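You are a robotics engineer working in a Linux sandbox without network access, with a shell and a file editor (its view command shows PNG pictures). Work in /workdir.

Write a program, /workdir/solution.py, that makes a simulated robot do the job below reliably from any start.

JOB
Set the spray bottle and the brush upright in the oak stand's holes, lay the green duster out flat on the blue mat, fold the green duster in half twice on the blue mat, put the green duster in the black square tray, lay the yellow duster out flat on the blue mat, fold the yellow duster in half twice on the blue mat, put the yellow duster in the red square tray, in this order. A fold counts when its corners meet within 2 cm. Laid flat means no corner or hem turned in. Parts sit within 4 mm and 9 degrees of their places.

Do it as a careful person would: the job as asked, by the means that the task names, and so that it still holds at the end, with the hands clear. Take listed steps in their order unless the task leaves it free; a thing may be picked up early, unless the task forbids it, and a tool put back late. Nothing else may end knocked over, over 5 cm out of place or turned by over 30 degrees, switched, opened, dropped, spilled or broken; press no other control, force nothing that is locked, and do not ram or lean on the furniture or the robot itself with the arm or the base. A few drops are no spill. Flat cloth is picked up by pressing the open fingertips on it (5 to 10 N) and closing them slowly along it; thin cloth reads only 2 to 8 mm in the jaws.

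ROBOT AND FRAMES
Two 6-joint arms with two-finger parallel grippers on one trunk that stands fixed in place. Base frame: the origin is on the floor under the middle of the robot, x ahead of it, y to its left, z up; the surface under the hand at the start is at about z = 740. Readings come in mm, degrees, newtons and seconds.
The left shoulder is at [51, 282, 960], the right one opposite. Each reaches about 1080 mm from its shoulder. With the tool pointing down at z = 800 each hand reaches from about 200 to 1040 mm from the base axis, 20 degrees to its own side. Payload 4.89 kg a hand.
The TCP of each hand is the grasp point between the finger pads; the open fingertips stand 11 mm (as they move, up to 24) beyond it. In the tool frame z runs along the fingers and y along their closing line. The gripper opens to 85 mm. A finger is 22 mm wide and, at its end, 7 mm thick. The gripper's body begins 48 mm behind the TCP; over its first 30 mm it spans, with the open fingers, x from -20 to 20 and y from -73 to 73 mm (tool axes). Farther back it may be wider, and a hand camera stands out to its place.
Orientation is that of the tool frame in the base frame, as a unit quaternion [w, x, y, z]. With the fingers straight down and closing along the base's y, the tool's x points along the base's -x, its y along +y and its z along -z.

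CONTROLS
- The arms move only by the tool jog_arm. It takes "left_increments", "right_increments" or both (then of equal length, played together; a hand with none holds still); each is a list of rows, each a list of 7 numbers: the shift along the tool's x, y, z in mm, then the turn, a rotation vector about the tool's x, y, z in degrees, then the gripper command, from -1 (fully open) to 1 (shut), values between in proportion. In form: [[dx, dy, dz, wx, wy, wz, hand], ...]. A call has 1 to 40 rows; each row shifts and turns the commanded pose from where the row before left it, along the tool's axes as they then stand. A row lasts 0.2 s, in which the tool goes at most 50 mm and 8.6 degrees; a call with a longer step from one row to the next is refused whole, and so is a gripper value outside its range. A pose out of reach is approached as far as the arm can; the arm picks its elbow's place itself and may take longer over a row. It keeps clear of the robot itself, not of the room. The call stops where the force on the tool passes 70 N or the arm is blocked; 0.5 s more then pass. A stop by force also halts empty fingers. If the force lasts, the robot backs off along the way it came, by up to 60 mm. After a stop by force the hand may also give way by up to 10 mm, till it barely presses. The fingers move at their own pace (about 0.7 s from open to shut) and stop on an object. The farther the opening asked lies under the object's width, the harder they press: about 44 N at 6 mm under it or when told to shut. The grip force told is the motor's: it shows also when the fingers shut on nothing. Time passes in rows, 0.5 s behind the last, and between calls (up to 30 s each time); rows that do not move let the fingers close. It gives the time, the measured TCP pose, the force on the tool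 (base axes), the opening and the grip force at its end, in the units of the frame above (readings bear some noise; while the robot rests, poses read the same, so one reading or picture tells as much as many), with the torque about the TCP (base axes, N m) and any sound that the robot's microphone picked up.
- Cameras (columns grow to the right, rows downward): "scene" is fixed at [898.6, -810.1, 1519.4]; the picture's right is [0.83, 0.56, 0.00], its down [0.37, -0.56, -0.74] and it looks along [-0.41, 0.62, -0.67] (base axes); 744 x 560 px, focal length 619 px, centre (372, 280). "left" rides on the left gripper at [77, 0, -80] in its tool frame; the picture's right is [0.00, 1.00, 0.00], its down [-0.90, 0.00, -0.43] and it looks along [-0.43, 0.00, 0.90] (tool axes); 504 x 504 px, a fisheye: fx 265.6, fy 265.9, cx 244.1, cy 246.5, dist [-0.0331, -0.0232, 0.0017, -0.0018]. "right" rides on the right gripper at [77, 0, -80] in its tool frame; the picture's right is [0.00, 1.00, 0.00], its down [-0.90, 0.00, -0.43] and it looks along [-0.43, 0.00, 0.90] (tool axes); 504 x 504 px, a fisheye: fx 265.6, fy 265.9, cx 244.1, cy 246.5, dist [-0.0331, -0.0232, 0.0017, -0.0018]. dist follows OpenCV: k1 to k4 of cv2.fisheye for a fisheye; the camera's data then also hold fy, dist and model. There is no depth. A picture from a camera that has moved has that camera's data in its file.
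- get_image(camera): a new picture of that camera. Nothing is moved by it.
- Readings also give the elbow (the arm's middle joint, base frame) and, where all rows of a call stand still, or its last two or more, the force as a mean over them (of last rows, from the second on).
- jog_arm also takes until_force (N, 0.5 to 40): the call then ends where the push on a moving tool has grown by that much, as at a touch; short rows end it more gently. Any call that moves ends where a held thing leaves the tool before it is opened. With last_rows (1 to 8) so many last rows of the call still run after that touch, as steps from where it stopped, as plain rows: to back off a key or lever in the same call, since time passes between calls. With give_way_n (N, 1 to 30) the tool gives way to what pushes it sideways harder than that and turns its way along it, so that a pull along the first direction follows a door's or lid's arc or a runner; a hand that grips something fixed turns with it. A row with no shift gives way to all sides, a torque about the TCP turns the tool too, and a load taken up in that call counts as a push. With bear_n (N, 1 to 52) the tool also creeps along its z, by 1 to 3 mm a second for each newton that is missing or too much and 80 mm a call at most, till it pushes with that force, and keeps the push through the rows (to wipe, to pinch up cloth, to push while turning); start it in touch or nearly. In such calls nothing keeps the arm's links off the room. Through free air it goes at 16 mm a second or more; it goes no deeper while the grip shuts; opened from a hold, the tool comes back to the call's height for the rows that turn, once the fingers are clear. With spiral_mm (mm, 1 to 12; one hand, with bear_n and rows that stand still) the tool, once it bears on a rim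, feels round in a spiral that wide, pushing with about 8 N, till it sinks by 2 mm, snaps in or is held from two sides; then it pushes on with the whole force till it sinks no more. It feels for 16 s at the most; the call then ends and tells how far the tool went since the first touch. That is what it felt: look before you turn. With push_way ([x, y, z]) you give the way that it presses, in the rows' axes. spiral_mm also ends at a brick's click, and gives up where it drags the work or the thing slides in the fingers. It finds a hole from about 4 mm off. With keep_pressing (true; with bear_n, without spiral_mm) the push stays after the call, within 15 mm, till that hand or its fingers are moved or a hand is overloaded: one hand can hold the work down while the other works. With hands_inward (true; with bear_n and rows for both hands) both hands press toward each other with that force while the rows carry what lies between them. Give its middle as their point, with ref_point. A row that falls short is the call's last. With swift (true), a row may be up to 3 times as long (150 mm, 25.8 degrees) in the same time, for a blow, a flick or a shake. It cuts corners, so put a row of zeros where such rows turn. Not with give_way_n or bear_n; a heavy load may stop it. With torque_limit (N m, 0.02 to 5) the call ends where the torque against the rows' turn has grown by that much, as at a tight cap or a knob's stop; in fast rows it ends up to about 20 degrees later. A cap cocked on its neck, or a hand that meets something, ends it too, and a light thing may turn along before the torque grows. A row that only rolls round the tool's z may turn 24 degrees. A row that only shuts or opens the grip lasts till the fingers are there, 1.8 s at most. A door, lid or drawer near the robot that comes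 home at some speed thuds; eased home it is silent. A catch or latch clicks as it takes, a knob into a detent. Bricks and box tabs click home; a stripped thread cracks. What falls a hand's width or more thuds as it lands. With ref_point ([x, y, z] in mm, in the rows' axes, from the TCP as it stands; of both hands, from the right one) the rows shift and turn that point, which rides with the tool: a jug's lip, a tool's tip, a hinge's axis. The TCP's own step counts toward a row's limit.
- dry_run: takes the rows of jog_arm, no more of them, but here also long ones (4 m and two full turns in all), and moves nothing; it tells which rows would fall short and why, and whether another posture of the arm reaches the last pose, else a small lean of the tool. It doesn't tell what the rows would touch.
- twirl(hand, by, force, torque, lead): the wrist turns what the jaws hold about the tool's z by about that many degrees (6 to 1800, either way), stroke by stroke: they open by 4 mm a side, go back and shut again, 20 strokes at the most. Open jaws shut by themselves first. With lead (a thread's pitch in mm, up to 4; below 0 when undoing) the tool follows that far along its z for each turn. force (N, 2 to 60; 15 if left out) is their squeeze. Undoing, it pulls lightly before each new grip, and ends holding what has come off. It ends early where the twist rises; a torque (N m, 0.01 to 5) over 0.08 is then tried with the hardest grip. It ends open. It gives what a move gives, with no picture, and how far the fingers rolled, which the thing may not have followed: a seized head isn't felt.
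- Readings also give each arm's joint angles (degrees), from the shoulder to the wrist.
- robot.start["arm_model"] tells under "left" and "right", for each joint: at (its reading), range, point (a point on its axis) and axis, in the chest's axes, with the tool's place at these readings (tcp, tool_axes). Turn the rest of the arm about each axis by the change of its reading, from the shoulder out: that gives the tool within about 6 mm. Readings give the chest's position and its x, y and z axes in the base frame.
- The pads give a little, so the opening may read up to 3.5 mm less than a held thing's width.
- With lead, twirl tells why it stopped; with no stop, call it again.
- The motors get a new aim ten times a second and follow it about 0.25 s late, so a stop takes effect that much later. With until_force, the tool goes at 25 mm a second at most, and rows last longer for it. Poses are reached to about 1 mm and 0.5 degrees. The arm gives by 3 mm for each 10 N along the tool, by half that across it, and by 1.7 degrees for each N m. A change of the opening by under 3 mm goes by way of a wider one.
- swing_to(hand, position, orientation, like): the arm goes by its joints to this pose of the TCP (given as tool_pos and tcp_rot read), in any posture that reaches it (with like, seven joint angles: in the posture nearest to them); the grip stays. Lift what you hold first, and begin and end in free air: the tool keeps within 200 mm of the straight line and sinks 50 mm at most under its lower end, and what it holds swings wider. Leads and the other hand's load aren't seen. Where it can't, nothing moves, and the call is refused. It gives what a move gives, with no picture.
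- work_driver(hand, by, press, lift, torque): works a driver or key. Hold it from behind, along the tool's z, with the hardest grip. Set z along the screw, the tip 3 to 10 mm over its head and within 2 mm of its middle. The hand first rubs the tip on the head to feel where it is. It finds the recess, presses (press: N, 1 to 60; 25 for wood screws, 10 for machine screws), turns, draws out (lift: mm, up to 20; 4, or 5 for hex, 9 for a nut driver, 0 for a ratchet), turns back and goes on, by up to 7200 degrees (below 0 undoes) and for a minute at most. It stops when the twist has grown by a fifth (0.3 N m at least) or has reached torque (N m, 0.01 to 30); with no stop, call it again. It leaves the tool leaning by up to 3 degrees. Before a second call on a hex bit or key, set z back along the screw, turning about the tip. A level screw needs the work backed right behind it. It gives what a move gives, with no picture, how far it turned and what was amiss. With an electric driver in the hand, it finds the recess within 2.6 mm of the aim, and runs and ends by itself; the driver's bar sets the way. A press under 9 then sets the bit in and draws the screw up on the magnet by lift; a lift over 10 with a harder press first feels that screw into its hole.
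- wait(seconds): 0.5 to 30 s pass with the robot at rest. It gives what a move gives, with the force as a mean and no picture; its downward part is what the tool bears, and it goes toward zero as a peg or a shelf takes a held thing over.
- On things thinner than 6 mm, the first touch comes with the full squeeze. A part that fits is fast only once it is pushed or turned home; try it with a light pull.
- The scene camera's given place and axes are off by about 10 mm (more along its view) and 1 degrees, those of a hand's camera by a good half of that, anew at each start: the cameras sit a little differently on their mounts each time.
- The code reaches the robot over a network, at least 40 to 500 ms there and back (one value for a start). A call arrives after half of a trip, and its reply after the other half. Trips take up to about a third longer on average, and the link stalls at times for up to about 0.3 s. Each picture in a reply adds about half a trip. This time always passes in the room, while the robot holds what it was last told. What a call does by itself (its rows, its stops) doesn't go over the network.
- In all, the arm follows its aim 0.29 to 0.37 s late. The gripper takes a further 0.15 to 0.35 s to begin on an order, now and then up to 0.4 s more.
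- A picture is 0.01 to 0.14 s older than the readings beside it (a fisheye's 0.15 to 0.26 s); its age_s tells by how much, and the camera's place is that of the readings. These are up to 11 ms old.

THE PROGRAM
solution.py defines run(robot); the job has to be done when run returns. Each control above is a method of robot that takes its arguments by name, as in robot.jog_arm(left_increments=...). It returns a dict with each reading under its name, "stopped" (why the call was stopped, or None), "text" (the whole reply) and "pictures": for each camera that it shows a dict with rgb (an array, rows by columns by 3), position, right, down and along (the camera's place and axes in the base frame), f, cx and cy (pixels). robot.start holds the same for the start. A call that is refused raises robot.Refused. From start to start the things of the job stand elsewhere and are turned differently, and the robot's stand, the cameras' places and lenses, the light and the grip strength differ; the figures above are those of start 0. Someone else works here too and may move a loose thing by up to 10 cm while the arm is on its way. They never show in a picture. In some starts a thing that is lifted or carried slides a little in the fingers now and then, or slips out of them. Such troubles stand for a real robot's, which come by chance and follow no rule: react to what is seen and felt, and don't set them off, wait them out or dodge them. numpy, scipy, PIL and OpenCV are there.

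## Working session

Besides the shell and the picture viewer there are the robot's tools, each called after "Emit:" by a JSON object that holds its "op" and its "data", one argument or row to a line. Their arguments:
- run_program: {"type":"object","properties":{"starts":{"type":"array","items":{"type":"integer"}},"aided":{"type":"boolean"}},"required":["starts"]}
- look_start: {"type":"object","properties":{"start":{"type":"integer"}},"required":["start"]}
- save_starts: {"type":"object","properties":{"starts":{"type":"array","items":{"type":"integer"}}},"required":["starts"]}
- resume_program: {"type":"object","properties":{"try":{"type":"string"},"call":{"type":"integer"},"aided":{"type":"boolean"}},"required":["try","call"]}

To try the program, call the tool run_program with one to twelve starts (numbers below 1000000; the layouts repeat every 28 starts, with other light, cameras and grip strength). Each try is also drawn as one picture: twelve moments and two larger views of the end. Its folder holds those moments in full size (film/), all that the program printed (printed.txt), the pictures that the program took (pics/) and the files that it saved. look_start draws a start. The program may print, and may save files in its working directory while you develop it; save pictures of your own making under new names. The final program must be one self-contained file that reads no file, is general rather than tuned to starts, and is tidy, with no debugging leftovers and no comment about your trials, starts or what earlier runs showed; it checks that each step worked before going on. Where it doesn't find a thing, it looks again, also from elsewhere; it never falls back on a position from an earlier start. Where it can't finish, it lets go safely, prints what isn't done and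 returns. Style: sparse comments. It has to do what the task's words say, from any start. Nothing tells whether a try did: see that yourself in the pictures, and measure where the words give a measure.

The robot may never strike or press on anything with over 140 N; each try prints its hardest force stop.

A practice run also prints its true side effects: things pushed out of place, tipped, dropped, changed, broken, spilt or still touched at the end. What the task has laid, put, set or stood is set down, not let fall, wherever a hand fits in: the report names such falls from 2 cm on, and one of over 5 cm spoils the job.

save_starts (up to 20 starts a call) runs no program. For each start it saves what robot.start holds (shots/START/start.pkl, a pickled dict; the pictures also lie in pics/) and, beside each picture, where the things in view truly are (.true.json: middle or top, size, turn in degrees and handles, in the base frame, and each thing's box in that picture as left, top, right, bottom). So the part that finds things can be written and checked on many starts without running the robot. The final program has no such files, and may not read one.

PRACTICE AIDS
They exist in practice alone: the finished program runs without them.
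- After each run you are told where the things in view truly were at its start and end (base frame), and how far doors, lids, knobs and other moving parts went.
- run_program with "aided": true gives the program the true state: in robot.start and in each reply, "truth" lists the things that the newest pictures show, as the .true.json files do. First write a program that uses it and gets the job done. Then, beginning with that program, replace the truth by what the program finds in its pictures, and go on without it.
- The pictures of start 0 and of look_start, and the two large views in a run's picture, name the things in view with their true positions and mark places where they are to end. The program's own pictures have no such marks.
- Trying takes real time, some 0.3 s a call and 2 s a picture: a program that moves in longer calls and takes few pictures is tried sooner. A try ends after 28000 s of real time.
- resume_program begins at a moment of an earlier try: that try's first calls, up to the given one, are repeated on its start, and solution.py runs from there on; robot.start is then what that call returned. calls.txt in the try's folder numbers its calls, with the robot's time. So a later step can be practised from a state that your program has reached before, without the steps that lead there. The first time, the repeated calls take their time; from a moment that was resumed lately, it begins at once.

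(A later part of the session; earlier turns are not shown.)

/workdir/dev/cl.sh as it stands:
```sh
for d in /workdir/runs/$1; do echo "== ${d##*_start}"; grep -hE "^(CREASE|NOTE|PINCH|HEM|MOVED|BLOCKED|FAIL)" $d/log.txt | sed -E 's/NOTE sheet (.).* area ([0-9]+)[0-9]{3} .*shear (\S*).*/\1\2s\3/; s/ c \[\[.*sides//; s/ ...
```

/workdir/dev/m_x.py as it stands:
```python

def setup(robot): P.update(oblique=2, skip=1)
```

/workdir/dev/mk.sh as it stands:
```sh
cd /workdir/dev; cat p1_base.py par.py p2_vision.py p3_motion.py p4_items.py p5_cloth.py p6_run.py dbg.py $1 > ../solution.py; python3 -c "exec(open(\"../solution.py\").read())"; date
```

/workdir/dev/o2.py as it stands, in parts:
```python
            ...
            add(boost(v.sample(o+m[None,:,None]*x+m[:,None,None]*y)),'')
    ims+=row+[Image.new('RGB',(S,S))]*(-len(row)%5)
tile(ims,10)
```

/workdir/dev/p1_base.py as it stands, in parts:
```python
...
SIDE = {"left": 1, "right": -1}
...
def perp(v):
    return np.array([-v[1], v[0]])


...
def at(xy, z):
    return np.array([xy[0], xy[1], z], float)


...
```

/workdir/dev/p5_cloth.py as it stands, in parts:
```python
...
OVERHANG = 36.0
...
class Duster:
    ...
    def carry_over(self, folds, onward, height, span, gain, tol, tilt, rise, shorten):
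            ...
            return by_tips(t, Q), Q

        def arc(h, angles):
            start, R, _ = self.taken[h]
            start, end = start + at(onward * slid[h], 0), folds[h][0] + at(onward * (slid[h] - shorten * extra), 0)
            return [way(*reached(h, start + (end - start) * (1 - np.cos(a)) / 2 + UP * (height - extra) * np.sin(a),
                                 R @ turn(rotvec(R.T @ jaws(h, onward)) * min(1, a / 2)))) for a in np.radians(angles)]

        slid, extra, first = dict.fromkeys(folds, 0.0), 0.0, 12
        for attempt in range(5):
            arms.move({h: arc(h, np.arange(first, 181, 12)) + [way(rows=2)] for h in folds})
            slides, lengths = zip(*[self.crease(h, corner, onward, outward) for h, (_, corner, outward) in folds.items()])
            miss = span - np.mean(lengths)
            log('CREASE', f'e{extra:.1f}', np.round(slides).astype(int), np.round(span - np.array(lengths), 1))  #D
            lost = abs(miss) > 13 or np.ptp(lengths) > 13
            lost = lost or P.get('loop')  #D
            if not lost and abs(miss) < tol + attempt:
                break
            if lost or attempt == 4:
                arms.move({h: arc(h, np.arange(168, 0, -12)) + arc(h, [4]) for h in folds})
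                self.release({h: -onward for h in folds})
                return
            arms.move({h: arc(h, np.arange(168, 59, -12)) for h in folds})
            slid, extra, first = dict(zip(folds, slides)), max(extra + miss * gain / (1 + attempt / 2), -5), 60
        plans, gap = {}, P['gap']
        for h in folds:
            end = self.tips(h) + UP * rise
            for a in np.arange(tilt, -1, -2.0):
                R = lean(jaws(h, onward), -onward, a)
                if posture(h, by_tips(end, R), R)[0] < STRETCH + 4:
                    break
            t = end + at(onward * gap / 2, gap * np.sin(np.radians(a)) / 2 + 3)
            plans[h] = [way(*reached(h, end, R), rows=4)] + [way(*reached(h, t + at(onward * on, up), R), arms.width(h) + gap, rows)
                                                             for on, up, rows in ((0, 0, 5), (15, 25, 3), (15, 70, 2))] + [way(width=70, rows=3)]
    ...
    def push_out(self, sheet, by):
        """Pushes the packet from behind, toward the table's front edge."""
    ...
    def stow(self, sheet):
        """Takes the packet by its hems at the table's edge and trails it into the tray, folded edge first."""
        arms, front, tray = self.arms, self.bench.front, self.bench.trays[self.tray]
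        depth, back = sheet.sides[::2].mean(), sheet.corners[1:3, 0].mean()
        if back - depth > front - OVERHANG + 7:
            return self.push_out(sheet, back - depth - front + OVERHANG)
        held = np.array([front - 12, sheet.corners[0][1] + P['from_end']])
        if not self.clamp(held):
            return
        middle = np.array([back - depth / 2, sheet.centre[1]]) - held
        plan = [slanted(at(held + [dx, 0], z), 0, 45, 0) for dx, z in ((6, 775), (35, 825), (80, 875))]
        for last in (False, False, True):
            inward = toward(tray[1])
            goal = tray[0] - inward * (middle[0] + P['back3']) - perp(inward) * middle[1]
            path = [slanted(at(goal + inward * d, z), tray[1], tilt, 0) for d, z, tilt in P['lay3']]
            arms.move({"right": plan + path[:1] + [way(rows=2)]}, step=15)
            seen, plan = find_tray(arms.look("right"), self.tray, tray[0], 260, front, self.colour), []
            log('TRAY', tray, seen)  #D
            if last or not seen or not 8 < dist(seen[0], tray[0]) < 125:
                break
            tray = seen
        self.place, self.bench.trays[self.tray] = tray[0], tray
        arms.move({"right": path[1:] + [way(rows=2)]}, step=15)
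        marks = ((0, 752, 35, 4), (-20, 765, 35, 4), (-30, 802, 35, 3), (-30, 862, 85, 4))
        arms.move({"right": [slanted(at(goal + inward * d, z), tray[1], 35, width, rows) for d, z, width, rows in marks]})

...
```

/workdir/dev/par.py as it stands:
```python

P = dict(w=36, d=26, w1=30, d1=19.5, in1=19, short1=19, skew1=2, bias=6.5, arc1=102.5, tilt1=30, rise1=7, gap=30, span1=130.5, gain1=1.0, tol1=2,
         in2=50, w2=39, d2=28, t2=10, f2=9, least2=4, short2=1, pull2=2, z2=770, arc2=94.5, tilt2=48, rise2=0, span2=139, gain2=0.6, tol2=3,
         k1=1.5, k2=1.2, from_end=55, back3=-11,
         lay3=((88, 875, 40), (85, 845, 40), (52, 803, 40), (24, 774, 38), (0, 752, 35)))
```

Emit:
{"op": "run_program", "data": {
  "starts": [38,40,42,44,45,39]
}}

```text
start 38: the program ran to its end; ended at 560 s after 222 calls; force stops 0; side effects: none; picture: runs/037_start38/film.png
truly, at the start (base frame, mm): oak stand middle [687.0, -433.0, 756.0], turned -69.0 degrees; spray bottle middle [936.0, -482.0, 790.0], turned -53.0 degrees; dusting brush middle [867.0, -495.0, 780.0], turned 107.0 degrees; green duster middle [659.0, 361.0, 751.0]; blue mat top [785.0, 45.0, 742.0], turned -90.0 degrees; duster tray black top [654.0, -237.0, 744.0], turned -93.0 degrees; yellow duster middle [937.0, 402.0, 753.0]; duster tray red top [863.0, -284.0, 744.0], turned -78.0 degrees
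truly, at the end (base frame, mm): oak stand middle [687.0, -433.0, 756.0], turned -69.0 degrees; spray bottle middle [936.0, -482.0, 790.0], turned -53.0 degrees; dusting brush middle [867.0, -495.0, 780.0], turned 107.0 degrees; green duster middle [657.0, -235.0, 758.0]; blue mat top [785.0, 45.0, 742.0], turned -90.0 degrees; duster tray black top [654.0, -237.0, 744.0], turned -93.0 degrees; yellow duster middle [864.0, -281.0, 757.0]; duster tray red top [863.0, -284.0, 744.0], turned -78.0 degrees

start 40: the program ran to its end; ended at 489 s after 251 calls; force stops 0; side effects: none; picture: runs/037_start40/film.png
truly, at the start (base frame, mm): oak stand middle [897.0, -408.0, 756.0], turned 159.0 degrees; spray bottle middle [737.0, -453.0, 790.0], turned -26.0 degrees; dusting brush middle [661.0, -470.0, 780.0], turned 59.0 degrees; green duster middle [615.0, 381.0, 751.0]; blue mat top [735.0, 45.0, 742.0], turned -90.0 degrees; duster tray black top [616.0, -261.0, 744.0], turned -87.0 degrees; yellow duster middle [874.0, 402.0, 753.0]; duster tray red top [870.0, -240.0, 744.0], turned -78.0 degrees; square tray middle [616.0, -261.0, 750.0], turned -87.0 degrees; square tray middle [870.0, -240.0, 750.0], turned -78.0 degrees
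truly, at the end (base frame, mm): oak stand middle [897.0, -408.0, 756.0], turned 159.0 degrees; spray bottle middle [737.0, -453.0, 790.0], turned -26.0 degrees; dusting brush middle [661.0, -470.0, 780.0], turned 59.0 degrees; green duster middle [620.0, -260.0, 760.0]; blue mat top [735.0, 45.0, 742.0], turned -90.0 degrees; duster tray black top [616.0, -261.0, 744.0], turned -87.0 degrees; yellow duster middle [863.0, -240.0, 757.0]; duster tray red top [870.0, -240.0, 744.0], turned -78.0 degrees; square tray middle [616.0, -261.0, 750.0], turned -87.0 degrees

start 42: the program ran to its end; ended at 511 s after 259 calls; force stops 0; side effects: none; picture: runs/037_start42/film.png
truly, at the start (base frame, mm): oak stand middle [619.0, -449.0, 756.0], turned 133.0 degrees; spray bottle middle [473.0, -461.0, 790.0], turned -116.0 degrees; dusting brush middle [468.0, -389.0, 780.0], turned 56.0 degrees; green duster middle [513.0, 365.0, 751.0]; blue mat top [635.0, 45.0, 742.0], turned -90.0 degrees; duster tray black top [540.0, -229.0, 744.0], turned -90.0 degrees; yellow duster middle [780.0, 429.0, 753.0]; duster tray red top [760.0, -260.0, 744.0], turned -103.0 degrees; square tray middle [760.0, -260.0, 750.0], turned -103.0 degrees; square tray middle [540.0, -229.0, 750.0], turned -90.0 degrees
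truly, at the end (base frame, mm): oak stand middle [619.0, -449.0, 756.0], turned 133.0 degrees; spray bottle middle [473.0, -461.0, 790.0], turned -116.0 degrees; dusting brush middle [468.0, -389.0, 780.0], turned 56.0 degrees; green duster middle [543.0, -230.0, 757.0]; blue mat top [635.0, 45.0, 742.0], turned -90.0 degrees; duster tray black top [540.0, -229.0, 744.0], turned -90.0 degrees; yellow duster middle [756.0, -261.0, 758.0]; duster tray red top [760.0, -260.0, 744.0], turned -103.0 degrees; square tray middle [540.0, -229.0, 750.0], turned -90.0 degrees

start 44: the program ran to its end; ended at 410 s after 201 calls; force stops 0; side effects: none; picture: runs/037_start44/film.png
truly, at the start (base frame, mm): oak stand middle [777.0, -433.0, 756.0], turned -39.0 degrees; spray bottle middle [510.0, -463.0, 790.0], turned 140.0 degrees; dusting brush middle [622.0, -493.0, 780.0], turned 128.0 degrees; green duster middle [568.0, 398.0, 751.0]; blue mat top [685.0, 45.0, 742.0], turned -90.0 degrees; duster tray black top [575.0, -248.0, 744.0], turned -81.0 degrees; yellow duster middle [864.0, 416.0, 753.0]; duster tray red top [803.0, -265.0, 744.0], turned -83.0 degrees; square tray middle [575.0, -248.0, 750.0], turned -81.0 degrees; square tray middle [803.0, -265.0, 750.0], turned -83.0 degrees
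truly, at the end (base frame, mm): oak stand middle [777.0, -433.0, 756.0], turned -39.0 degrees; spray bottle middle [510.0, -463.0, 790.0], turned 140.0 degrees; dusting brush middle [622.0, -493.0, 780.0], turned 128.0 degrees; green duster middle [571.0, -247.0, 757.0]; blue mat top [685.0, 45.0, 742.0], turned -90.0 degrees; duster tray black top [575.0, -248.0, 744.0], turned -81.0 degrees; yellow duster middle [804.0, -263.0, 757.0]; duster tray red top [803.0, -265.0, 744.0], turned -83.0 degrees; square tray middle [575.0, -248.0, 750.0], turned -81.0 degrees

start 45: the program ran to its end; ended at 503 s after 217 calls; force stops 0; side effects: none; picture: runs/037_start45/film.png
truly, at the start (base frame, mm): oak stand middle [716.0, -435.0, 756.0], turned 93.0 degrees; spray bottle middle [530.0, -473.0, 790.0], turned -49.0 degrees; dusting brush middle [637.0, -410.0, 780.0], turned 148.0 degrees; green duster middle [569.0, 412.0, 751.0]; blue mat top [685.0, 45.0, 742.0], turned -90.0 degrees; duster tray black top [573.0, -245.0, 744.0], turned -81.0 degrees; yellow duster middle [836.0, 399.0, 753.0]; duster tray red top [780.0, -235.0, 744.0], turned -90.0 degrees; square tray middle [573.0, -245.0, 750.0], turned -81.0 degrees; square tray middle [780.0, -235.0, 750.0], turned -90.0 degrees
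truly, at the end (base frame, mm): oak stand middle [716.0, -435.0, 756.0], turned 93.0 degrees; spray bottle middle [530.0, -473.0, 790.0], turned -49.0 degrees; dusting brush middle [637.0, -410.0, 780.0], turned 148.0 degrees; green duster middle [572.0, -240.0, 760.0]; blue mat top [685.0, 45.0, 742.0], turned -90.0 degrees; duster tray black top [573.0, -245.0, 744.0], turned -81.0 degrees; yellow duster middle [781.0, -232.0, 759.0]; duster tray red top [780.0, -235.0, 744.0], turned -90.0 degrees; square tray middle [573.0, -245.0, 750.0], turned -81.0 degrees

start 39: the program ran to its end; ended at 408 s after 194 calls; force stops 0; side effects: none; picture: runs/037_start39/film.png
truly, at the start (base frame, mm): oak stand middle [729.0, -476.0, 756.0], turned 117.0 degrees; spray bottle middle [560.0, -429.0, 790.0], turned -120.0 degrees; dusting brush middle [627.0, -462.0, 780.0], turned 83.0 degrees; green duster middle [578.0, 353.0, 751.0]; blue mat top [685.0, 45.0, 742.0], turned -90.0 degrees; duster tray black top [586.0, -242.0, 744.0], turned -92.0 degrees; yellow duster middle [827.0, 439.0, 753.0]; duster tray red top [781.0, -253.0, 744.0], turned -86.0 degrees; square tray middle [781.0, -253.0, 750.0], turned -86.0 degrees; square tray middle [586.0, -242.0, 750.0], turned -92.0 degrees
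truly, at the end (base frame, mm): oak stand middle [729.0, -476.0, 756.0], turned 117.0 degrees; spray bottle middle [560.0, -429.0, 790.0], turned -120.0 degrees; dusting brush middle [627.0, -462.0, 780.0], turned 83.0 degrees; green duster middle [583.0, -241.0, 757.0]; blue mat top [685.0, 45.0, 742.0], turned -90.0 degrees; duster tray black top [586.0, -242.0, 744.0], turned -92.0 degrees; yellow duster middle [776.0, -252.0, 757.0]; duster tray red top [781.0, -253.0, 744.0], turned -86.0 degrees; square tray middle [586.0, -242.0, 750.0], turned -92.0 degrees
```

```bash
cd /workdir/dev && sed -i 's/(-len(row)%5)/(-len(row)%8)/; s/tile(ims,10)/tile(ims,8)/' o2.py && python3 o2.py '037*'; sh cl.sh '037*' | sed 's/^.*fold1 \[/fold1 [/'
```

```text
== 38
fold1 [120 265 128 260] A330 |p[8.0]|e0.0 [-6] [1.5]|fold2 [123 141 130 134] A175 |pushed [122 138 128 124] A170 |p[9.9] stow [130 141 135 118] A184 
fold1 [126 267 126 261] A329 |p[6.5]|e0.0 [-6] [3.5]|e2.1 [-5] [2.9]|fold2 [128 137 130 127] A177 |pushed [130 137 130 120] A172 |p[11.7] stow [133 140 132 124] A183 
== 39
fold1 [125 265 129 259] A332 |p[8.8]|e0.0 [-4] [1]|fold2 [125 141 129 135] A177 |pushed [122 139 127 126] A171 |p[11.2] stow [127 139 135 127] A183 
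fold1 [125 269 130 255] A328 |p[8.0]|e0.0 [-7] [0]|fold2 [128 138 131 131] A173 |pushed [122 136 131 124] A170 |p[10.3] stow [127 137 134 128] A175 
== 40
fold1 [120 271 117 258] A338 |p[7.3]|e0.0 [5] [-1]|fold2 [121 137 128 136] A173 |pushed [120 137 129 130] A170 |pushed [120 138 129 130] A169 |pushed [120 138 128 129] A168 |pushed [120 137 128 128] A168 |pushed [120 138 128 128] A169 |pushed [121 137 128 128] A168 |p[10.1] stow [124 140 134 126] A181 
fold1 [123 267 125 258] A329 |p[6.7]|e0.0 [-4] [3.2]|e1.9 [-3] [3]|fold2 [131 137 131 126] A177 |pushed [133 135 131 119] A175 |p[9.7] stow [134 138 132 122] A182 
== 42
fold1 [119 267 126 259] A332 |p[8.0]|e0.0 [-4] [5]|e3.0 [-5] [-2.1]|fold2 [128 134 132 132] A173 |pushed [129 133 130 126] A171 |p[10.3] stow [131 137 137 130] A181 
fold1 [123 269 127 259] A330 |p[7.2]|e0.0 [-1] [0.9]|fold2 [122 138 129 132] A174 |pushed [126 137 128 118] A170 |p[11.3] stow [128 137 132 123] A177 
== 44
fold1 [124 265 126 259] A331 |p[6.7]|e0.0 [-3] [1.8]|fold2 [124 141 129 133] A175 |pushed [122 139 127 124] A170 |p[11.9] stow [127 141 135 131] A186 
fold1 [127 268 126 258] A328 |p[6.6]|e0.0 [-3] [3.2]|e1.9 [-3] [2.1]|fold2 [123 137 130 132] A174 |pushed [127 137 128 116] A169 |p[12.1] stow [123 138 131 130] A180 
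== 45
fold1 [116 271 127 260] A334 |p[8.6]|e0.0 [-2] [-4.8]|e-2.9 [-1] [-3.2]|fold2 [119 136 124 127] A169 |pushed [120 135 119 113] A159 |p[16.7] stow [131 142 127 122] A179 
fold1 [129 269 125 258] A331 |p[7.8]|e0.0 [-3] [2]|fold2 [127 140 131 125] A177 |pushed [130 137 129 120] A175 |p[11.1] stow [132 139 132 123] A178 
```

View /workdir/v/m.png

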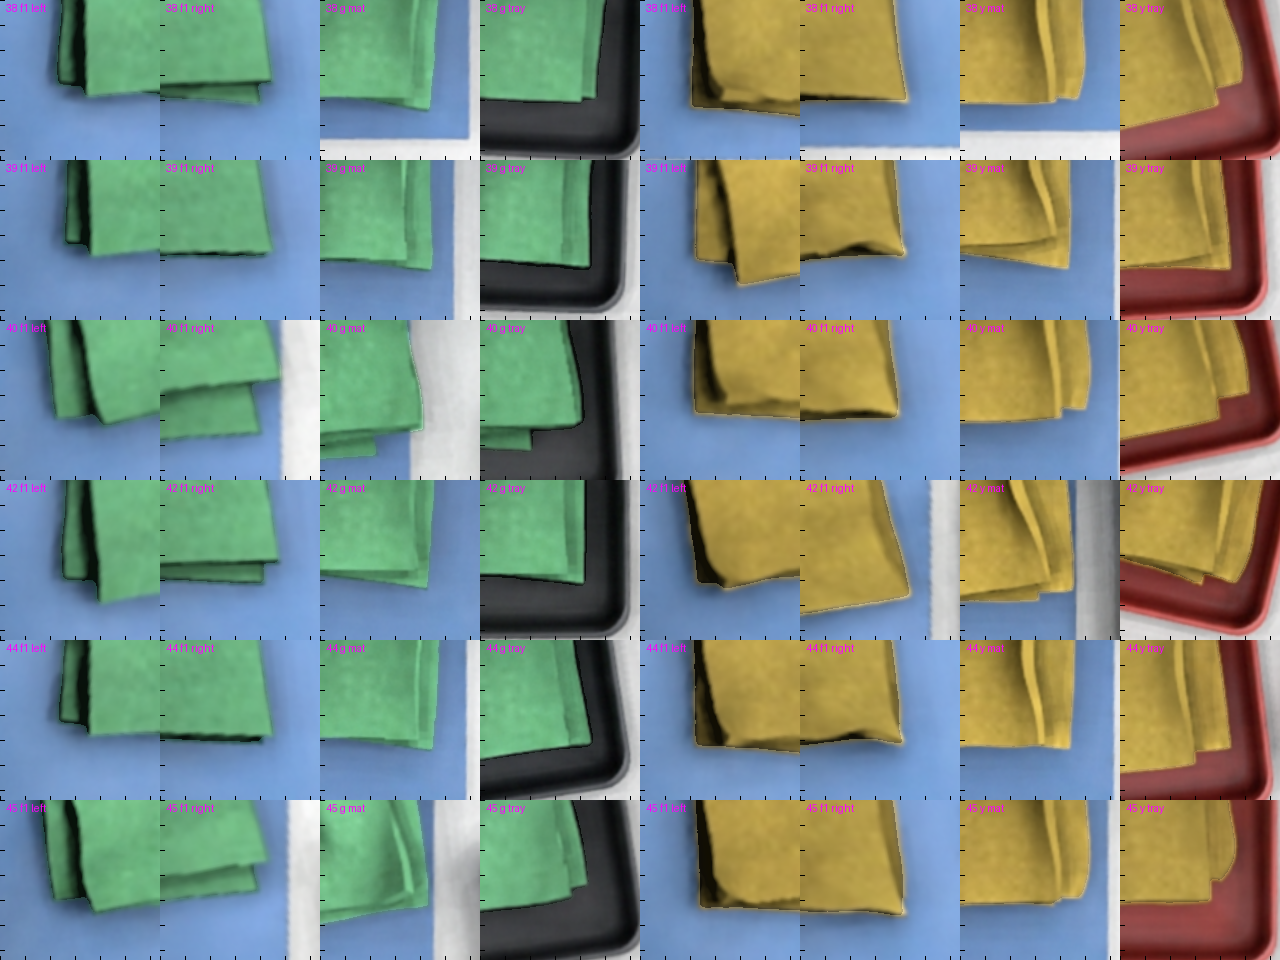

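```bash
cd /workdir/dev && sh cl.sh '037_start40' | head -2; grep -n -E 'NOTE|CREASE|PINCH|HEM|FRONT|MOVED' ../runs/037_start40/log.txt | head -50 | cut -c1-220; grep -n -B3 -A12 'push_out' ../runs/037_start40/log.txt | head -70 | cut -c1-200
```

```text
== 40
g48s-3|MOVED|g49s-3|p[3.4,6.9]|g64s-3|p[3.0,3.5]|e0.0 [-4 1] [7.8 -0.7]|e3.6 [-3 2] [3.1 -7.8]|fold1 [120 271 117 258] A338 |p[7.3]|e0.0 [5] [-1]|fold2 [121 137 128 136] A173 |pushed [120 137 129 130] A170 |pushed [120 138 129 130] A169 |pushed [120 138 128 129] A168 |pushed [120 137 128 128] A168 |pushed [120 138 128 128] A169 |pushed [121 137 128 128] A168 |p[10.1] stow [124 140 134 126] A181 
17:FRONT [495.5 496.5 496.5 495.5 495.5 496.5 495.5] [ 526.  -124.3]
23:NOTE sheet green c [[533, 247], [723, 259], [698, 515], [509, 496]] sides [190.6 256.7 190.6 250.2] size [198.5 285.4] area 48998 dent 12.4 blunt 30 shear -3 None
26:HEM left 0.2
28:MOVED
34:NOTE sheet green c [[534, 247], [724, 259], [698, 515], [509, 496]] sides [190.4 257.6 190.2 250.2] size [198.  285.8] area 49062 dent 12.1 blunt 28 shear -3 None
37:HEM left -0.1
39:HEM right 5.0
47:PINCH [3.4, 6.9]
58:NOTE sheet green c [[676, -119], [923, -88], [892, 163], [643, 136]] sides [248.9 252.9 250.1 256.6] size [258.4 265.1] area 64454 dent 6.2 blunt 20 shear -3 None
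61:HEM left 0.2
63:HEM right 1.7
67:PINCH [3.0, 3.5]
71:CREASE e0.0 [-4  1] [ 7.8 -0.7]
76:CREASE e3.6 [-3  2] [ 3.1 -7.8]
86:NOTE fold1 green c [[685, -121], [805, -107], [762, 161], [648, 134]] sides [120.8 271.9 117.8 258.2] size [132.5 279.3] area 33847 dent 6.7 blunt 41 shear 2 None
89:HEM left -2.2
97:PINCH [7.3]
100:CREASE e0.0 [5] [-1.]
110:NOTE fold2 green c [[684, -131], [805, -126], [789, 11], [661, 3]] sides [121.1 137.4 128.7 136. ] size [135.1 144.3] area 17352 dent 7.3 blunt 23 shear -11 None
122:NOTE pushed green c [[480, -128], [600, -127], [590, 10], [461, 1]] sides [120.  137.3 129.4 130.3] size [133.6 145.6] area 17011 dent 7.2 blunt 25 shear -8 None
131:NOTE pushed green c [[476, -127], [596, -129], [589, 9], [460, 2]] sides [120.  138.2 129.4 130.1] size [132.8 147. ] area 16945 dent 8.5 blunt 23 shear -8 None
140:NOTE pushed green c [[477, -126], [597, -128], [588, 10], [460, 2]] sides [120.  138.3 128.4 129.1] size [132.7 146. ] area 16881 dent 7.5 blunt 25 shear -8 None
149:NOTE pushed green c [[474, -125], [595, -128], [588, 10], [460, 2]] sides [120.5 137.7 128.7 128.3] size [133.2 146.3] area 16865 dent 7.8 blunt 25 shear -7 None
158:NOTE pushed green c [[475, -126], [595, -128], [587, 10], [459, 2]] sides [120.  138.2 128.5 128.4] size [132.6 146.8] area 16904 dent 8.3 blunt 25 shear -8 None
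167:NOTE pushed green c [[473, -125], [594, -128], [587, 9], [459, 2]] sides [121.  137.7 128.2 128.2] size [132.4 147.2] area 16860 dent 7.1 blunt 25 shear -7 None
169:PINCH [10.1]
177:NOTE stow green c [[567, -335], [691, -335], [681, -195], [548, -210]] sides [124.7 140.4 134.1 126.9] size [139.5 150.6] area 18176 dent 8.0 blunt 29 shear -7 None
187:NOTE sheet yellow c [[790, 281], [933, 257], [984, 505], [811, 544]] sides [145.  252.6 177.  264. ] size [178.2 297.6] area 45655 dent 7.2 blunt 43 shear -9 None
190:HEM left -0.1
197:PINCH [6.2]
202:NOTE sheet yellow c [[543, 225], [792, 239], [776, 486], [523, 465]] sides [248.9 247.5 253.8 241.3] size [258.8 256.4] area 62030 dent 15.1 blunt 18 shear -1 None
205:HEM left 0.1
207:HEM right 0.0
213:PINCH [4.5, 2.9]
222:NOTE sheet yellow c [[569, -98], [821, -96], [820, 155], [565, 160]] sides [252.  251.  254.5 257.5] size [263.6 263.5] area 65065 dent 7.3 blunt 19 shear -3 None
225:HEM left 0.0
227:HEM right 0.0
235:PINCH [4.0, 2.8]
239:CREASE e0.0 [-4 -5] [7.5 8.3]
244:CREASE e7.9 [-4 -3] [-0.5  0.5]
254:NOTE fold1 yellow c [[573, -100], [696, -95], [696, 172], [571, 158]] sides [123.1 267.5 125.3 258. ] size [133. 275.] area 32909 dent 9.4 blunt 18 shear 9 None
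257:HEM left -1.0
263:PINCH [6.7]
266:CREASE e0.0 [-4] [3.2]
270:CREASE e1.9 [-3] [3.]
282:NOTE fold2 yellow c [[566, -101], [697, -113], [693, 24], [561, 25]] sides [131.5 137.6 131.5 126.1] size [135.1 144.7] area 17737 dent 3.8 blunt 25 shear -11 None
294:NOTE pushed yellow c [[461, -96], [593, -113], [591, 22], [460, 23]] sides [133.1 135.  131.5 119.5] size [135. 142.] area 17504 dent 3.5 blunt 27 shear -11 None
296:PINCH [9.7]
305:NOTE stow yellow c [[809, -312], [944, -302], [912, -167], [782, -192]] sides [134.8 138.7 132.2 122.6] size [138.  146.1] area 18276 dent 2.5 blunt 33 shear -13 None
111-#90 t=179.2 look_from:522<above:1410<finish:1299  | r [760.4, -132.5, 821.1] F[0.5, -0.5, 1.2] w85.2  
112-#91 PIC right look_from:523<above:1410<finish:1299
113-TOP g mat [[684.0, -131.0]]
114:#92 t=182.0 push_out:1216<stow:1243<finish:1288  | r [827.9, -57.6, 827.7] F[0.1, 0.5, 0.1] w80.3  
115:#93 PIC right push_out:1217<stow:1243<finish:1288
116:#94 t=183.5 push_out:1219<stow:1243<finish:1288  | r [826.9, -56.0, 784.2] F[0.5, -0.5, 0.4] w80.3  
117:#95 t=185.4 push_out:1220<stow:1243<finish:1288 {'until_force': 5} | r [827.7, -56.7, 759.2] F[-0.2, -0.7, -0.4] w80.3  
118:#96 t=192.8 push_out:1221<stow:1243<finish:1288  | r [608.1, -57.8, 761.8] F[0.2, 0.4, 0.2] w80.3  
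119-#97 t=194.1 rise:528<see:911<finish:1297  | r [607.1, -58.2, 858.3] F[0.3, -0.4, -0.7] w80.3  
120-#98 t=195.5 look_from:522<see:912<finish:1297  | r [576.8, -57.6, 872.2] F[1.1, 0.3, -0.1] w85.3  
121-#99 PIC right look_from:523<see:912<finish:1297
122-NOTE pushed green c [[480, -128], [600, -127], [590, 10], [461, 1]] sides [120.  137.3 129.4 130.3] size [133.6 145.6] area 17011 dent 7.2 blunt 25 shear -8 None
123:#100 t=197.5 push_out:1216<stow:1243<finish:1288  | r [623.6, -58.1, 824.5] F[0.3, 0.2, -0.1] w80.3  
124:#101 PIC right push_out:1217<stow:1243<finish:1288
125:#102 t=199.0 push_out:1219<stow:1243<finish:1288  | r [624.7, -58.6, 783.7] F[0.9, 0.8, -0.1] w80.3  
126:#103 t=200.9 push_out:1220<stow:1243<finish:1288 {'until_force': 5} | r [624.0, -55.1, 758.9] F[-0.1, -0.4, -1.1] w80.3  
127:#104 t=203.1 push_out:1221<stow:1243<finish:1288  | r [607.6, -55.5, 763.9] F[-0.4, 0.1, -0.2] w80.3  
128-#105 t=204.4 rise:528<see:911<finish:1297  | r [605.9, -54.2, 860.3] F[0.1, -0.2, -0.8] w80.3  
129-#106 t=205.8 look_from:522<see:912<finish:1297  | r [575.3, -55.5, 873.6] F[-0.4, 0.0, 1.4] w85.2  
130-#107 PIC right look_from:523<see:912<finish:1297
131-NOTE pushed green c [[476, -127], [596, -129], [589, 9], [460, 2]] sides [120.  138.2 129.4 130.1] size [132.8 147. ] area 16945 dent 8.5 blunt 23 shear -8 None
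132:#108 t=207.7 push_out:1216<stow:1243<finish:1288  | r [618.4, -55.0, 827.6] F[0.2, -0.8, -0.4] w80.7  
133:#109 PIC right push_out:1217<stow:1243<finish:1288
134:#110 t=209.2 push_out:1219<stow:1243<finish:1288  | r [618.6, -56.1, 784.4] F[-0.2, -0.1, 0.0] w80.7  
135:#111 t=211.2 push_out:1220<stow:1243<finish:1288 {'until_force': 5} | r [618.4, -55.9, 758.4] F[-0.8, -0.6, -0.9] w80.7  
136:#112 t=213.3 push_out:1221<stow:1243<finish:1288  | r [608.1, -55.4, 763.3] F[-0.1, -0.3, 0.6] w80.7  
137-#113 t=214.7 rise:528<see:911<finish:1297  | r [607.1, -55.4, 859.9] F[0.6, -0.5, 0.3] w80.7  
138-#114 t=216.2 look_from:522<see:912<finish:1297  | r [576.8, -55.8, 874.2] F[0.0, -0.7, 0.5] w85.0  
139-#115 PIC right look_from:523<see:912<finish:1297
140-NOTE pushed green c [[477, -126], [597, -128], [588, 10], [460, 2]] sides [120.  138.3 128.4 129.1] size [132.7 146. ] area 16881 dent 7.5 blunt 25 shear -8 None
141:#116 t=218.7 push_out:1216<stow:1243<finish:1288  | r [621.0, -57.9, 827.9] F[-1.0, 0.0, 0.0] w79.9  
142:#117 PIC right push_out:1217<stow:1243<finish:1288
143:#118 t=220.2 push_out:1219<stow:1243<finish:1288  | r [621.6, -56.8, 783.2] F[-0.4, 0.4, 1.1] w79.9  
144:#119 t=222.2 push_out:1220<stow:1243<finish:1288 {'until_force': 5} | r [620.0, -55.6, 759.5] F[0.3, -0.6, -0.6] w79.9  
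145:#120 t=224.3 push_out:1221<stow:1243<finish:1288  | r [606.5, -54.7, 761.3] F[-0.3, 0.6, 0.2] w79.9  
146-#121 t=225.7 rise:528<see:911<finish:1297  | r [608.8, -52.3, 857.7] F[0.2, 0.2, 0.7] w79.9  
147-#122 t=227.1 look_from:522<see:912<finish:1297  | r [578.1, -55.4, 873.7] F[0.1, 0.3, 0.5] w84.9  
148-#123 PIC right look_from:523<see:912<finish:1297
149-NOTE pushed green c [[474, -125], [595, -128], [588, 10], [460, 2]] sides [120.5 137.7 128.7 128.3] size [133.2 146.3] area 16865 dent 7.8 blunt 25 shear -7 None
150:#124 t=229.1 push_out:1216<stow:1243<finish:1288  | r [618.2, -53.9, 830.3] F[0.0, 0.2, 0.0] w80.1  
151:#125 PIC right push_out:1217<stow:1243<finish:1288
152:#126 t=230.6 push_out:1219<stow:1243<finish:1288  | r [618.8, -52.4, 787.2] F[-0.4, -0.4, 1.0] w80.1  
153:#127 t=232.5 push_out:1220<stow:1243<finish:1288 {'until_force': 5} | r [618.4, -57.5, 757.7] F[-0.4, 0.0, -0.3] w80.1  
154:#128 t=234.5 push_out:1221<stow:1243<finish:1288  | r [606.9, -54.9, 762.0] F[-0.3, 0.2, 0.1] w80.1  
155-#129 t=235.8 rise:528<see:911<finish:1297  | r [605.6, -55.5, 859.2] F[-0.1, -0.1, -0.1] w80.1  
156-#130 t=237.2 look_from:522<see:912<finish:1297  | r [576.9, -54.7, 872.9] F[-0.7, 0.3, -1.3] w84.8  
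157-#131 PIC right look_from:523<see:912<finish:1297
158-NOTE pushed green c [[475, -126], [595, -128], [587, 10], [459, 2]] sides [120.  138.2 128.5 128.4] size [132.6 146.8] area 16904 dent 8.3 blunt 25 shear -8 None
159:#132 t=239.2 push_out:1216<stow:1243<finish:1288  | r [617.9, -55.4, 827.9] F[0.8, 0.8, 0.1] w80.0  
160:#133 PIC right push_out:1217<stow:1243<finish:1288
161:#134 t=240.6 push_out:1219<stow:1243<finish:1288  | r [616.8, -54.4, 783.8] F[-0.1, 0.7, -0.2] w80.0  
162:#135 t=242.6 push_out:1220<stow:1243<finish:1288 {'until_force': 5} | r [618.1, -55.3, 759.2] F[-0.6, -0.5, 0.3] w80.0  
163:#136 t=244.6 push_out:1221<stow:1243<finish:1288  | r [606.3, -55.5, 761.7] F[0.0, -0.9, 0.1] w80.0  
164-#137 t=245.9 rise:528<see:911<finish:1297  | r [604.8, -55.1, 861.3] F[-0.2, 0.2, 0.5] w80.0  
165-#138 t=247.3 look_from:522<see:912<finish:1297  | r [575.6, -53.6, 873.3] F[0.3, -0.1, -0.5] w85.2  
166-#139 PIC right look_from:523<see:912<finish:1297
167-NOTE pushed green c [[473, -125], [594, -128], [587, 9], [459, 2]] sides [121.  137.7 128.2 128.2] size [132.4 147.2] area 16860 dent 7.1 blunt 25 shear -7 None
168-#140 t=257.5 clamp:1231<stow:1245<finish:1288  | r [468.7, -69.3, 764.3] F[1.1, -0.3, 3.9] w10.1  
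169-PINCH [10.1]
170-#141 t=264.2 stow:1253<finish:1288  | r [658.0, -273.0, 896.6] F[-0.3, -1.0, -0.7] w10.1  
171-#142 PIC right stow:1254<finish:1288
172-TRAY (array([ 615.4, -260.4]), np.float64(2.86008905787817)) (array([ 614.8, -261.8]), np.float64(3.097108456820685))
173-#143 t=268.2 stow:1260<finish:1288  | r [573.7, -278.4, 775.8] F[4.5, 0.8, 7.8] w10.1  
174-#144 t=272.0 stow:1262<finish:1288  | r [582.7, -276.1, 896.0] F[-0.3, -1.6, -0.6] w85.0  
175-#145 t=275.6 look_from:522<see:912<finish:1297  | r [669.5, -259.2, 871.0] F[0.5, -0.7, 0.0] w85.0  
--
283-#230 t=437.6 look_from:522<above:1410<finish:1299  | r [639.2, -103.8, 819.8] F[-0.7, 0.1, -0.2] w82.8  
284-#231 PIC right look_from:523<above:1410<finish:1299
285-TOP y mat [[566.0, -101.0]]
286:#232 t=439.7 push_out:1216<stow:1243<finish:1288  | r [716.2, -40.9, 825.6] F[-0.2, 0.9, 0.7] w82.8  
```

```bash
cd /workdir/dev && cat sheets.py cor.py cl.sh
```

```text
import sys, glob, pickle, os, re
from PIL import Image, ImageDraw
exec(open('/workdir/dev/p1_base.py').read() + open('/workdir/dev/p2_vision.py').read())
def load(d, n):
    m = pickle.load(open(f'{d}/v{n:03d}.pkl', 'rb'))
    fs = sorted(f for f in glob.glob(d + '/pics/*.png') if not os.path.basename(f).startswith('000'))
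    ns = [int(l.split()[0][1:]) for l in open(d + '/log.txt') if ' PIC ' in l]
    rgb = np.array(Image.open(fs[ns.index(n)]).convert('RGB'))
    v = View(dict(m['pic'], rgb=rgb), m['mount'], m['tint']); v.hide(*m['pose'], min(m['w'], 85)); v.meta = m
    return v
def entries(d, pat):
    last = None
    for l in open(d + '/log.txt'):
        if ' PIC ' in l: last = int(l.split()[0][1:])
        if re.match(pat, l): yield last, l
def tile(ims, cols, out='m'):
    S = ims[0].size; M = Image.new('RGB', (S[0] * cols, S[1] * ((len(ims) + cols - 1) // cols)))
    for i, im in enumerate(ims): M.paste(im, (S[0] * (i % cols), S[1] * (i // cols)))
    M.save(f'/workdir/v/{out}.png')
if __name__ == '__main__':
    # sheets.py runs pattern reach z cols [size]
    ims = []; reach, z, cols = map(int, sys.argv[3:6]); S = int(sys.argv[6]) if len(sys.argv) > 6 else 310
    for d in sorted(glob.glob('/workdir/runs/' + sys.argv[1])):
        for n, l in entries(d, sys.argv[2]):
            v = load(d, n)
            if l.startswith('PEEK'):
                xy = np.array([float(x) for x in re.findall(r'\[(.*?)\]', l)[0].split()]); u = v.pixel(at(xy, 755)).astype(int)
                im = Image.fromarray(np.uint8(np.clip(v.rgb * 330, 0, 255))).crop((u[0] - reach, u[1] - reach, u[0] + reach, u[1] + reach)).resize((S, S), Image.LANCZOS)
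            else:
                c = np.array(eval(re.search(r' c (\[\[.*?\]\])', l).group(1))).mean(0)
                ch = Chart(v, c, reach, z, 2 * reach / S); im = Image.fromarray(np.uint8(np.clip(ch.rgb * 300, 0, 255))[:S, :S].transpose(1, 0, 2)[::-1, ::-1].copy())
            ImageDraw.Draw(im).text((3, 3), f'{d.split("_")[-1]} #{n} ' + ' '.join(l.split()[1:3]), fill=(255, 0, 255)); ims.append(im)
    tile(ims, cols)
from sheets import *
ims = []; S = 160; reach = 40
for d in sorted(glob.glob('/workdir/runs/' + sys.argv[1])):
  for h in HANDS:
    c = None
    for n, l in entries(d, 'NOTE sheet|' + sys.argv[2]):
        if l.startswith('NOTE'): c = np.array(eval(re.search(r' c (\[\[.*?\]\])', l).group(1))); continue
        v = load(d, n)
        if v.meta['hand'] != h: continue
        m = c[3 if h == 'left' else 0]; cc = m + [15, -15 * SIDE[h]]
        ch = Chart(v, cc, reach, 746, 2 * reach / S); rgb = ch.rgb[:S, :S]
        g = rgb.sum(2); cl = coloured(rgb, 'green') | coloured(rgb, 'yellow'); ref = np.median(g[cl]) if cl.any() else 1
        k = np.clip(1 + 1.6 * (g / ref - 1), 0.1, 1.6) * ref / (g + 1e-6)
        rgb = np.where(cl[..., None], rgb * k[..., None] * 1.35 / ref, rgb)
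        im = Image.fromarray(np.uint8(np.clip(rgb, 0, 1) ** .8 * 255).transpose(1, 0, 2)[::-1, ::-1].copy()); D = ImageDraw.Draw(im)
        px = lambda p: (S / 2 - (p[1] - cc[1]) * S / 2 / reach, S / 2 - (p[0] - cc[0]) * S / 2 / reach)
        x, y = px(m); D.ellipse((x - 2, y - 2, x + 2, y + 2), fill='red')
        for i in range(0, S, 20): D.line((i, S - 4, i, S), fill='black'); D.line((0, i, 4, i), fill='black')
        D.text((6, 2), d.split('_')[-1][5:] + f' #{n} ' + ' '.join(l.split()[1:3]), fill=(255, 0, 255)); ims.append(im)
tile(ims, int(sys.argv[3]))
for d in /workdir/runs/$1; do echo "== ${d##*_start}"; grep -hE "^(CREASE|NOTE|PINCH|HEM|MOVED|BLOCKED|FAIL)" $d/log.txt | sed -E 's/NOTE sheet (.).* area ([0-9]+)[0-9]{3} .*shear (\S*).*/\1\2s\3/; s/ c \[\[.*sides//; s/size.*area ([0-9]+)[0-9]{2}/A\1/; s/dent.*//; s/CREASE //; s/HEM (.)[a-z]* /h/; s/PINCH /p/; s/NOTE //; s/ (green|yellow)//; s/\.([] ])/\1/g; s/([0-9]{3})\.[0-9]/\1/g; s/  +/ /g; s/\[ /[/g; s/ \]/]/g; s/, /,/' | grep -vE "${2:-^h}" | tr '\n' '|' | sed -E 's/\|(stow [^|]*)\|/ \1\n/g'; done
```

```bash
cd /workdir/dev && python3 - <<'E'
s=open('p5_cloth.py').read()
s=s.replace("""            start, end = start + at(onward * slid[h], 0), folds[h][0] + at(onward * (slid[h] - shorten * extra), 0)
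""","""            shift = onward * (slid[h] - shorten * extra - SIDE[h] * twist) - perp(onward) * 1.2 * twist
            start, end = start + at(onward * slid[h], 0), folds[h][0] + at(shift, 0)
""")
s=s.replace("slid, extra, first = dict.fromkeys(folds, 0.0), 0.0, 12","slid, extra, twist, first = dict.fromkeys(folds, 0.0), 0.0, 0.0, 12")
s=s.replace("miss = span - np.mean(lengths)\n","miss, slant = span - np.mean(lengths), lengths[-1] - lengths[0]\n")
s=s.replace("f'e{extra:.1f}'","f'e{extra:.1f}t{twist:.0f}'")
s=s.replace("lost = abs(miss) > 13 or np.ptp(lengths) > 13","lost = not (abs(miss) < 13 and abs(slant) < 15)")
s=s.replace("if not lost and abs(miss) < tol + attempt:","if not lost and abs(miss) < tol + attempt and abs(slant) < P['slant'] + attempt:")
s=s.replace("""            slid, extra, first = dict(zip(folds, slides)), max(extra + miss * gain / (1 + attempt / 2), -5), 60
""","""            slid, extra, first = dict(zip(folds, slides)), max(extra + miss * gain / (1 + attempt / 2), -5), 60
            twist += P['twist'] * (slant - np.clip(slant, -2, 2))
""")
s=s.replace("return self.push_out(sheet, back - depth - front + OVERHANG)","return self.push_out(sheet, back - depth - front + OVERHANG + 3)")
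open('p5_cloth.py','w').write(s)
p=open('par.py').read()
p=p.replace("k1=1.5,","k1=1.5, slant=5, twist=0.7,").replace("short2=1,","short2=2.5,").replace("span2=139","span2=139.5")
open('par.py','w').write(p)
E
sh mk.sh m_x.py
```

```text
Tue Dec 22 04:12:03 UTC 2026
```

Emit:
{"op": "run_program", "data": {
  "starts": [40,45,39,43,28,31,33,35]
}}

```text
start 40: the program ran to its end; ended at 438 s after 213 calls; force stops 0; side effects: none; picture: runs/038_start40/film.png
truly, at the start (base frame, mm): oak stand middle [897.0, -408.0, 756.0], turned 159.0 degrees; spray bottle middle [737.0, -453.0, 790.0], turned -26.0 degrees; dusting brush middle [661.0, -470.0, 780.0], turned 59.0 degrees; green duster middle [615.0, 381.0, 751.0]; blue mat top [735.0, 45.0, 742.0], turned -90.0 degrees; duster tray black top [616.0, -261.0, 744.0], turned -87.0 degrees; yellow duster middle [874.0, 402.0, 753.0]; duster tray red top [870.0, -240.0, 744.0], turned -78.0 degrees; square tray middle [616.0, -261.0, 750.0], turned -87.0 degrees; square tray middle [870.0, -240.0, 750.0], turned -78.0 degrees
truly, at the end (base frame, mm): oak stand middle [897.0, -408.0, 756.0], turned 159.0 degrees; spray bottle middle [737.0, -453.0, 790.0], turned -26.0 degrees; dusting brush middle [661.0, -470.0, 780.0], turned 59.0 degrees; green duster middle [606.0, -258.0, 759.0]; blue mat top [735.0, 45.0, 742.0], turned -90.0 degrees; duster tray black top [616.0, -261.0, 744.0], turned -87.0 degrees; yellow duster middle [874.0, -236.0, 757.0]; duster tray red top [869.0, -240.0, 744.0], turned -78.0 degrees; square tray middle [616.0, -261.0, 750.0], turned -87.0 degrees

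start 45: the program ran to its end; ended at 482 s after 209 calls; force stops 0; side effects: none; picture: runs/038_start45/film.png
truly, at the start (base frame, mm): oak stand middle [716.0, -435.0, 756.0], turned 93.0 degrees; spray bottle middle [530.0, -473.0, 790.0], turned -49.0 degrees; dusting brush middle [637.0, -410.0, 780.0], turned 148.0 degrees; green duster middle [569.0, 412.0, 751.0]; blue mat top [685.0, 45.0, 742.0], turned -90.0 degrees; duster tray black top [573.0, -245.0, 744.0], turned -81.0 degrees; yellow duster middle [836.0, 399.0, 753.0]; duster tray red top [780.0, -235.0, 744.0], turned -90.0 degrees; square tray middle [573.0, -245.0, 750.0], turned -81.0 degrees; square tray middle [780.0, -235.0, 750.0], turned -90.0 degrees
truly, at the end (base frame, mm): oak stand middle [716.0, -435.0, 756.0], turned 93.0 degrees; spray bottle middle [530.0, -473.0, 790.0], turned -49.0 degrees; dusting brush middle [637.0, -410.0, 780.0], turned 148.0 degrees; green duster middle [572.0, -242.0, 761.0]; blue mat top [685.0, 45.0, 742.0], turned -90.0 degrees; duster tray black top [573.0, -245.0, 744.0], turned -81.0 degrees; yellow duster middle [780.0, -229.0, 757.0]; duster tray red top [780.0, -235.0, 744.0], turned -90.0 degrees; square tray middle [573.0, -245.0, 750.0], turned -81.0 degrees

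start 39: the program ran to its end; ended at 421 s after 203 calls; force stops 0; side effects: none; picture: runs/038_start39/film.png
truly, at the start (base frame, mm): oak stand middle [729.0, -476.0, 756.0], turned 117.0 degrees; spray bottle middle [560.0, -429.0, 790.0], turned -120.0 degrees; dusting brush middle [627.0, -462.0, 780.0], turned 83.0 degrees; green duster middle [578.0, 353.0, 751.0]; blue mat top [685.0, 45.0, 742.0], turned -90.0 degrees; duster tray black top [586.0, -242.0, 744.0], turned -92.0 degrees; yellow duster middle [827.0, 439.0, 753.0]; duster tray red top [781.0, -253.0, 744.0], turned -86.0 degrees; square tray middle [781.0, -253.0, 750.0], turned -86.0 degrees; square tray middle [586.0, -242.0, 750.0], turned -92.0 degrees
truly, at the end (base frame, mm): oak stand middle [729.0, -476.0, 756.0], turned 117.0 degrees; spray bottle middle [560.0, -429.0, 790.0], turned -120.0 degrees; dusting brush middle [627.0, -462.0, 780.0], turned 83.0 degrees; green duster middle [584.0, -242.0, 758.0]; blue mat top [685.0, 45.0, 742.0], turned -90.0 degrees; duster tray black top [586.0, -242.0, 744.0], turned -92.0 degrees; yellow duster middle [778.0, -251.0, 758.0]; duster tray red top [781.0, -253.0, 744.0], turned -86.0 degrees; square tray middle [586.0, -242.0, 750.0], turned -92.0 degrees

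start 43: the program ran to its end; ended at 624 s after 284 calls; force stops 0; side effects: none; picture: runs/038_start43/film.png
truly, at the start (base frame, mm): oak stand middle [844.0, -474.0, 756.0], turned -24.0 degrees; spray bottle middle [530.0, -463.0, 790.0], turned 12.0 degrees; dusting brush middle [616.0, -480.0, 780.0], turned 95.0 degrees; green duster middle [623.0, 338.0, 751.0]; blue mat top [735.0, -5.0, 742.0], turned -90.0 degrees; duster tray black top [617.0, -329.0, 744.0], turned -92.0 degrees; yellow duster middle [895.0, 297.0, 753.0]; duster tray red top [855.0, -305.0, 744.0], turned -96.0 degrees; square tray middle [617.0, -329.0, 750.0], turned -92.0 degrees; square tray middle [855.0, -305.0, 750.0], turned -96.0 degrees
truly, at the end (base frame, mm): oak stand middle [844.0, -474.0, 756.0], turned -24.0 degrees; spray bottle middle [530.0, -463.0, 790.0], turned 12.0 degrees; dusting brush middle [616.0, -480.0, 780.0], turned 95.0 degrees; green duster middle [615.0, -328.0, 757.0]; blue mat top [735.0, -5.0, 742.0], turned -90.0 degrees; duster tray black top [617.0, -329.0, 744.0], turned -92.0 degrees; yellow duster middle [856.0, -303.0, 761.0]; duster tray red top [854.0, -305.0, 744.0], turned -96.0 degrees; square tray middle [617.0, -329.0, 750.0], turned -92.0 degrees

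start 28: the program ran to its end; ended at 505 s after 255 calls; force stops 0; side effects: none; picture: runs/038_start28/film.png
truly, at the start (base frame, mm): oak stand middle [600.0, -470.0, 756.0], turned 178.0 degrees; spray bottle middle [474.0, -480.0, 790.0], turned -56.0 degrees; dusting brush middle [416.0, -438.0, 780.0], turned -108.0 degrees; green duster middle [512.0, 360.0, 751.0]; blue mat top [635.0, 45.0, 742.0], turned -90.0 degrees; duster tray black top [513.0, -275.0, 744.0], turned -26.0 degrees; yellow duster middle [791.0, 385.0, 753.0]; duster tray red top [757.0, -238.0, 744.0], turned -95.0 degrees; square tray middle [513.0, -275.0, 750.0], turned -26.0 degrees; square tray middle [757.0, -238.0, 750.0], turned -95.0 degrees
truly, at the end (base frame, mm): oak stand middle [600.0, -470.0, 756.0], turned 178.0 degrees; spray bottle middle [474.0, -480.0, 790.0], turned -56.0 degrees; dusting brush middle [416.0, -438.0, 780.0], turned -108.0 degrees; green duster middle [513.0, -272.0, 759.0]; blue mat top [635.0, 45.0, 742.0], turned -90.0 degrees; duster tray black top [513.0, -275.0, 744.0], turned -26.0 degrees; yellow duster middle [760.0, -237.0, 758.0]; duster tray red top [757.0, -238.0, 744.0], turned -95.0 degrees; square tray middle [513.0, -275.0, 750.0], turned -26.0 degrees

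start 31: the program ran to its end; ended at 444 s after 203 calls; force stops 0; side effects: none; picture: runs/038_start31/film.png
truly, at the start (base frame, mm): oak stand middle [765.0, -453.0, 756.0], turned 174.0 degrees; spray bottle middle [628.0, -413.0, 790.0], turned 136.0 degrees; dusting brush middle [762.0, -379.0, 780.0], turned -47.0 degrees; green duster middle [672.0, 395.0, 751.0]; blue mat top [785.0, 45.0, 742.0], turned -90.0 degrees; duster tray black top [679.0, -232.0, 744.0], turned -89.0 degrees; yellow duster middle [955.0, 356.0, 753.0]; duster tray red top [915.0, -266.0, 744.0], turned -104.0 degrees; square tray middle [679.0, -232.0, 750.0], turned -89.0 degrees
truly, at the end (base frame, mm): oak stand middle [765.0, -453.0, 756.0], turned 174.0 degrees; spray bottle middle [628.0, -413.0, 790.0], turned 136.0 degrees; dusting brush middle [762.0, -379.0, 780.0], turned -47.0 degrees; green duster middle [678.0, -231.0, 757.0]; blue mat top [785.0, 45.0, 742.0], turned -90.0 degrees; duster tray black top [679.0, -232.0, 744.0], turned -89.0 degrees; yellow duster middle [915.0, -265.0, 757.0]; duster tray red top [915.0, -266.0, 744.0], turned -104.0 degrees

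start 33: the program ran to its end; ended at 509 s after 226 calls; force stops 0; side effects: none; picture: runs/038_start33/film.png
truly, at the start (base frame, mm): oak stand middle [559.0, -497.0, 756.0], turned 85.0 degrees; spray bottle middle [799.0, -458.0, 790.0], turned 27.0 degrees; dusting brush middle [659.0, -470.0, 780.0], turned -172.0 degrees; green duster middle [558.0, 307.0, 751.0]; blue mat top [685.0, -5.0, 742.0], turned -90.0 degrees; duster tray black top [565.0, -316.0, 744.0], turned -98.0 degrees; yellow duster middle [822.0, 361.0, 753.0]; duster tray red top [780.0, -290.0, 744.0], turned -92.0 degrees
truly, at the end (base frame, mm): oak stand middle [559.0, -497.0, 756.0], turned 85.0 degrees; spray bottle middle [799.0, -458.0, 790.0], turned 27.0 degrees; dusting brush middle [659.0, -470.0, 780.0], turned -172.0 degrees; green duster middle [565.0, -315.0, 758.0]; blue mat top [685.0, -5.0, 742.0], turned -90.0 degrees; duster tray black top [565.0, -316.0, 744.0], turned -98.0 degrees; yellow duster middle [786.0, -287.0, 761.0]; duster tray red top [780.0, -290.0, 744.0], turned -92.0 degrees; square tray middle [565.0, -316.0, 750.0], turned -98.0 degrees

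start 35: the program ran to its end; ended at 403 s after 198 calls; force stops 0; side effects: none; picture: runs/038_start35/film.png
truly, at the start (base frame, mm): oak stand middle [687.0, -396.0, 756.0], turned 169.0 degrees; spray bottle middle [885.0, -476.0, 790.0], turned 158.0 degrees; dusting brush middle [790.0, -460.0, 780.0], turned -69.0 degrees; green duster middle [675.0, 397.0, 751.0]; blue mat top [785.0, 45.0, 742.0], turned -90.0 degrees; duster tray black top [692.0, -232.0, 744.0], turned -88.0 degrees; yellow duster middle [906.0, 411.0, 753.0]; duster tray red top [913.0, -264.0, 744.0], turned -79.0 degrees; square tray middle [692.0, -232.0, 750.0], turned -88.0 degrees
truly, at the end (base frame, mm): oak stand middle [687.0, -396.0, 756.0], turned 169.0 degrees; spray bottle middle [885.0, -476.0, 790.0], turned 158.0 degrees; dusting brush middle [790.0, -460.0, 780.0], turned -69.0 degrees; green duster middle [687.0, -230.0, 757.0]; blue mat top [785.0, 45.0, 742.0], turned -90.0 degrees; duster tray black top [692.0, -232.0, 744.0], turned -88.0 degrees; yellow duster middle [915.0, -262.0, 761.0]; duster tray red top [913.0, -264.0, 744.0], turned -79.0 degrees
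```

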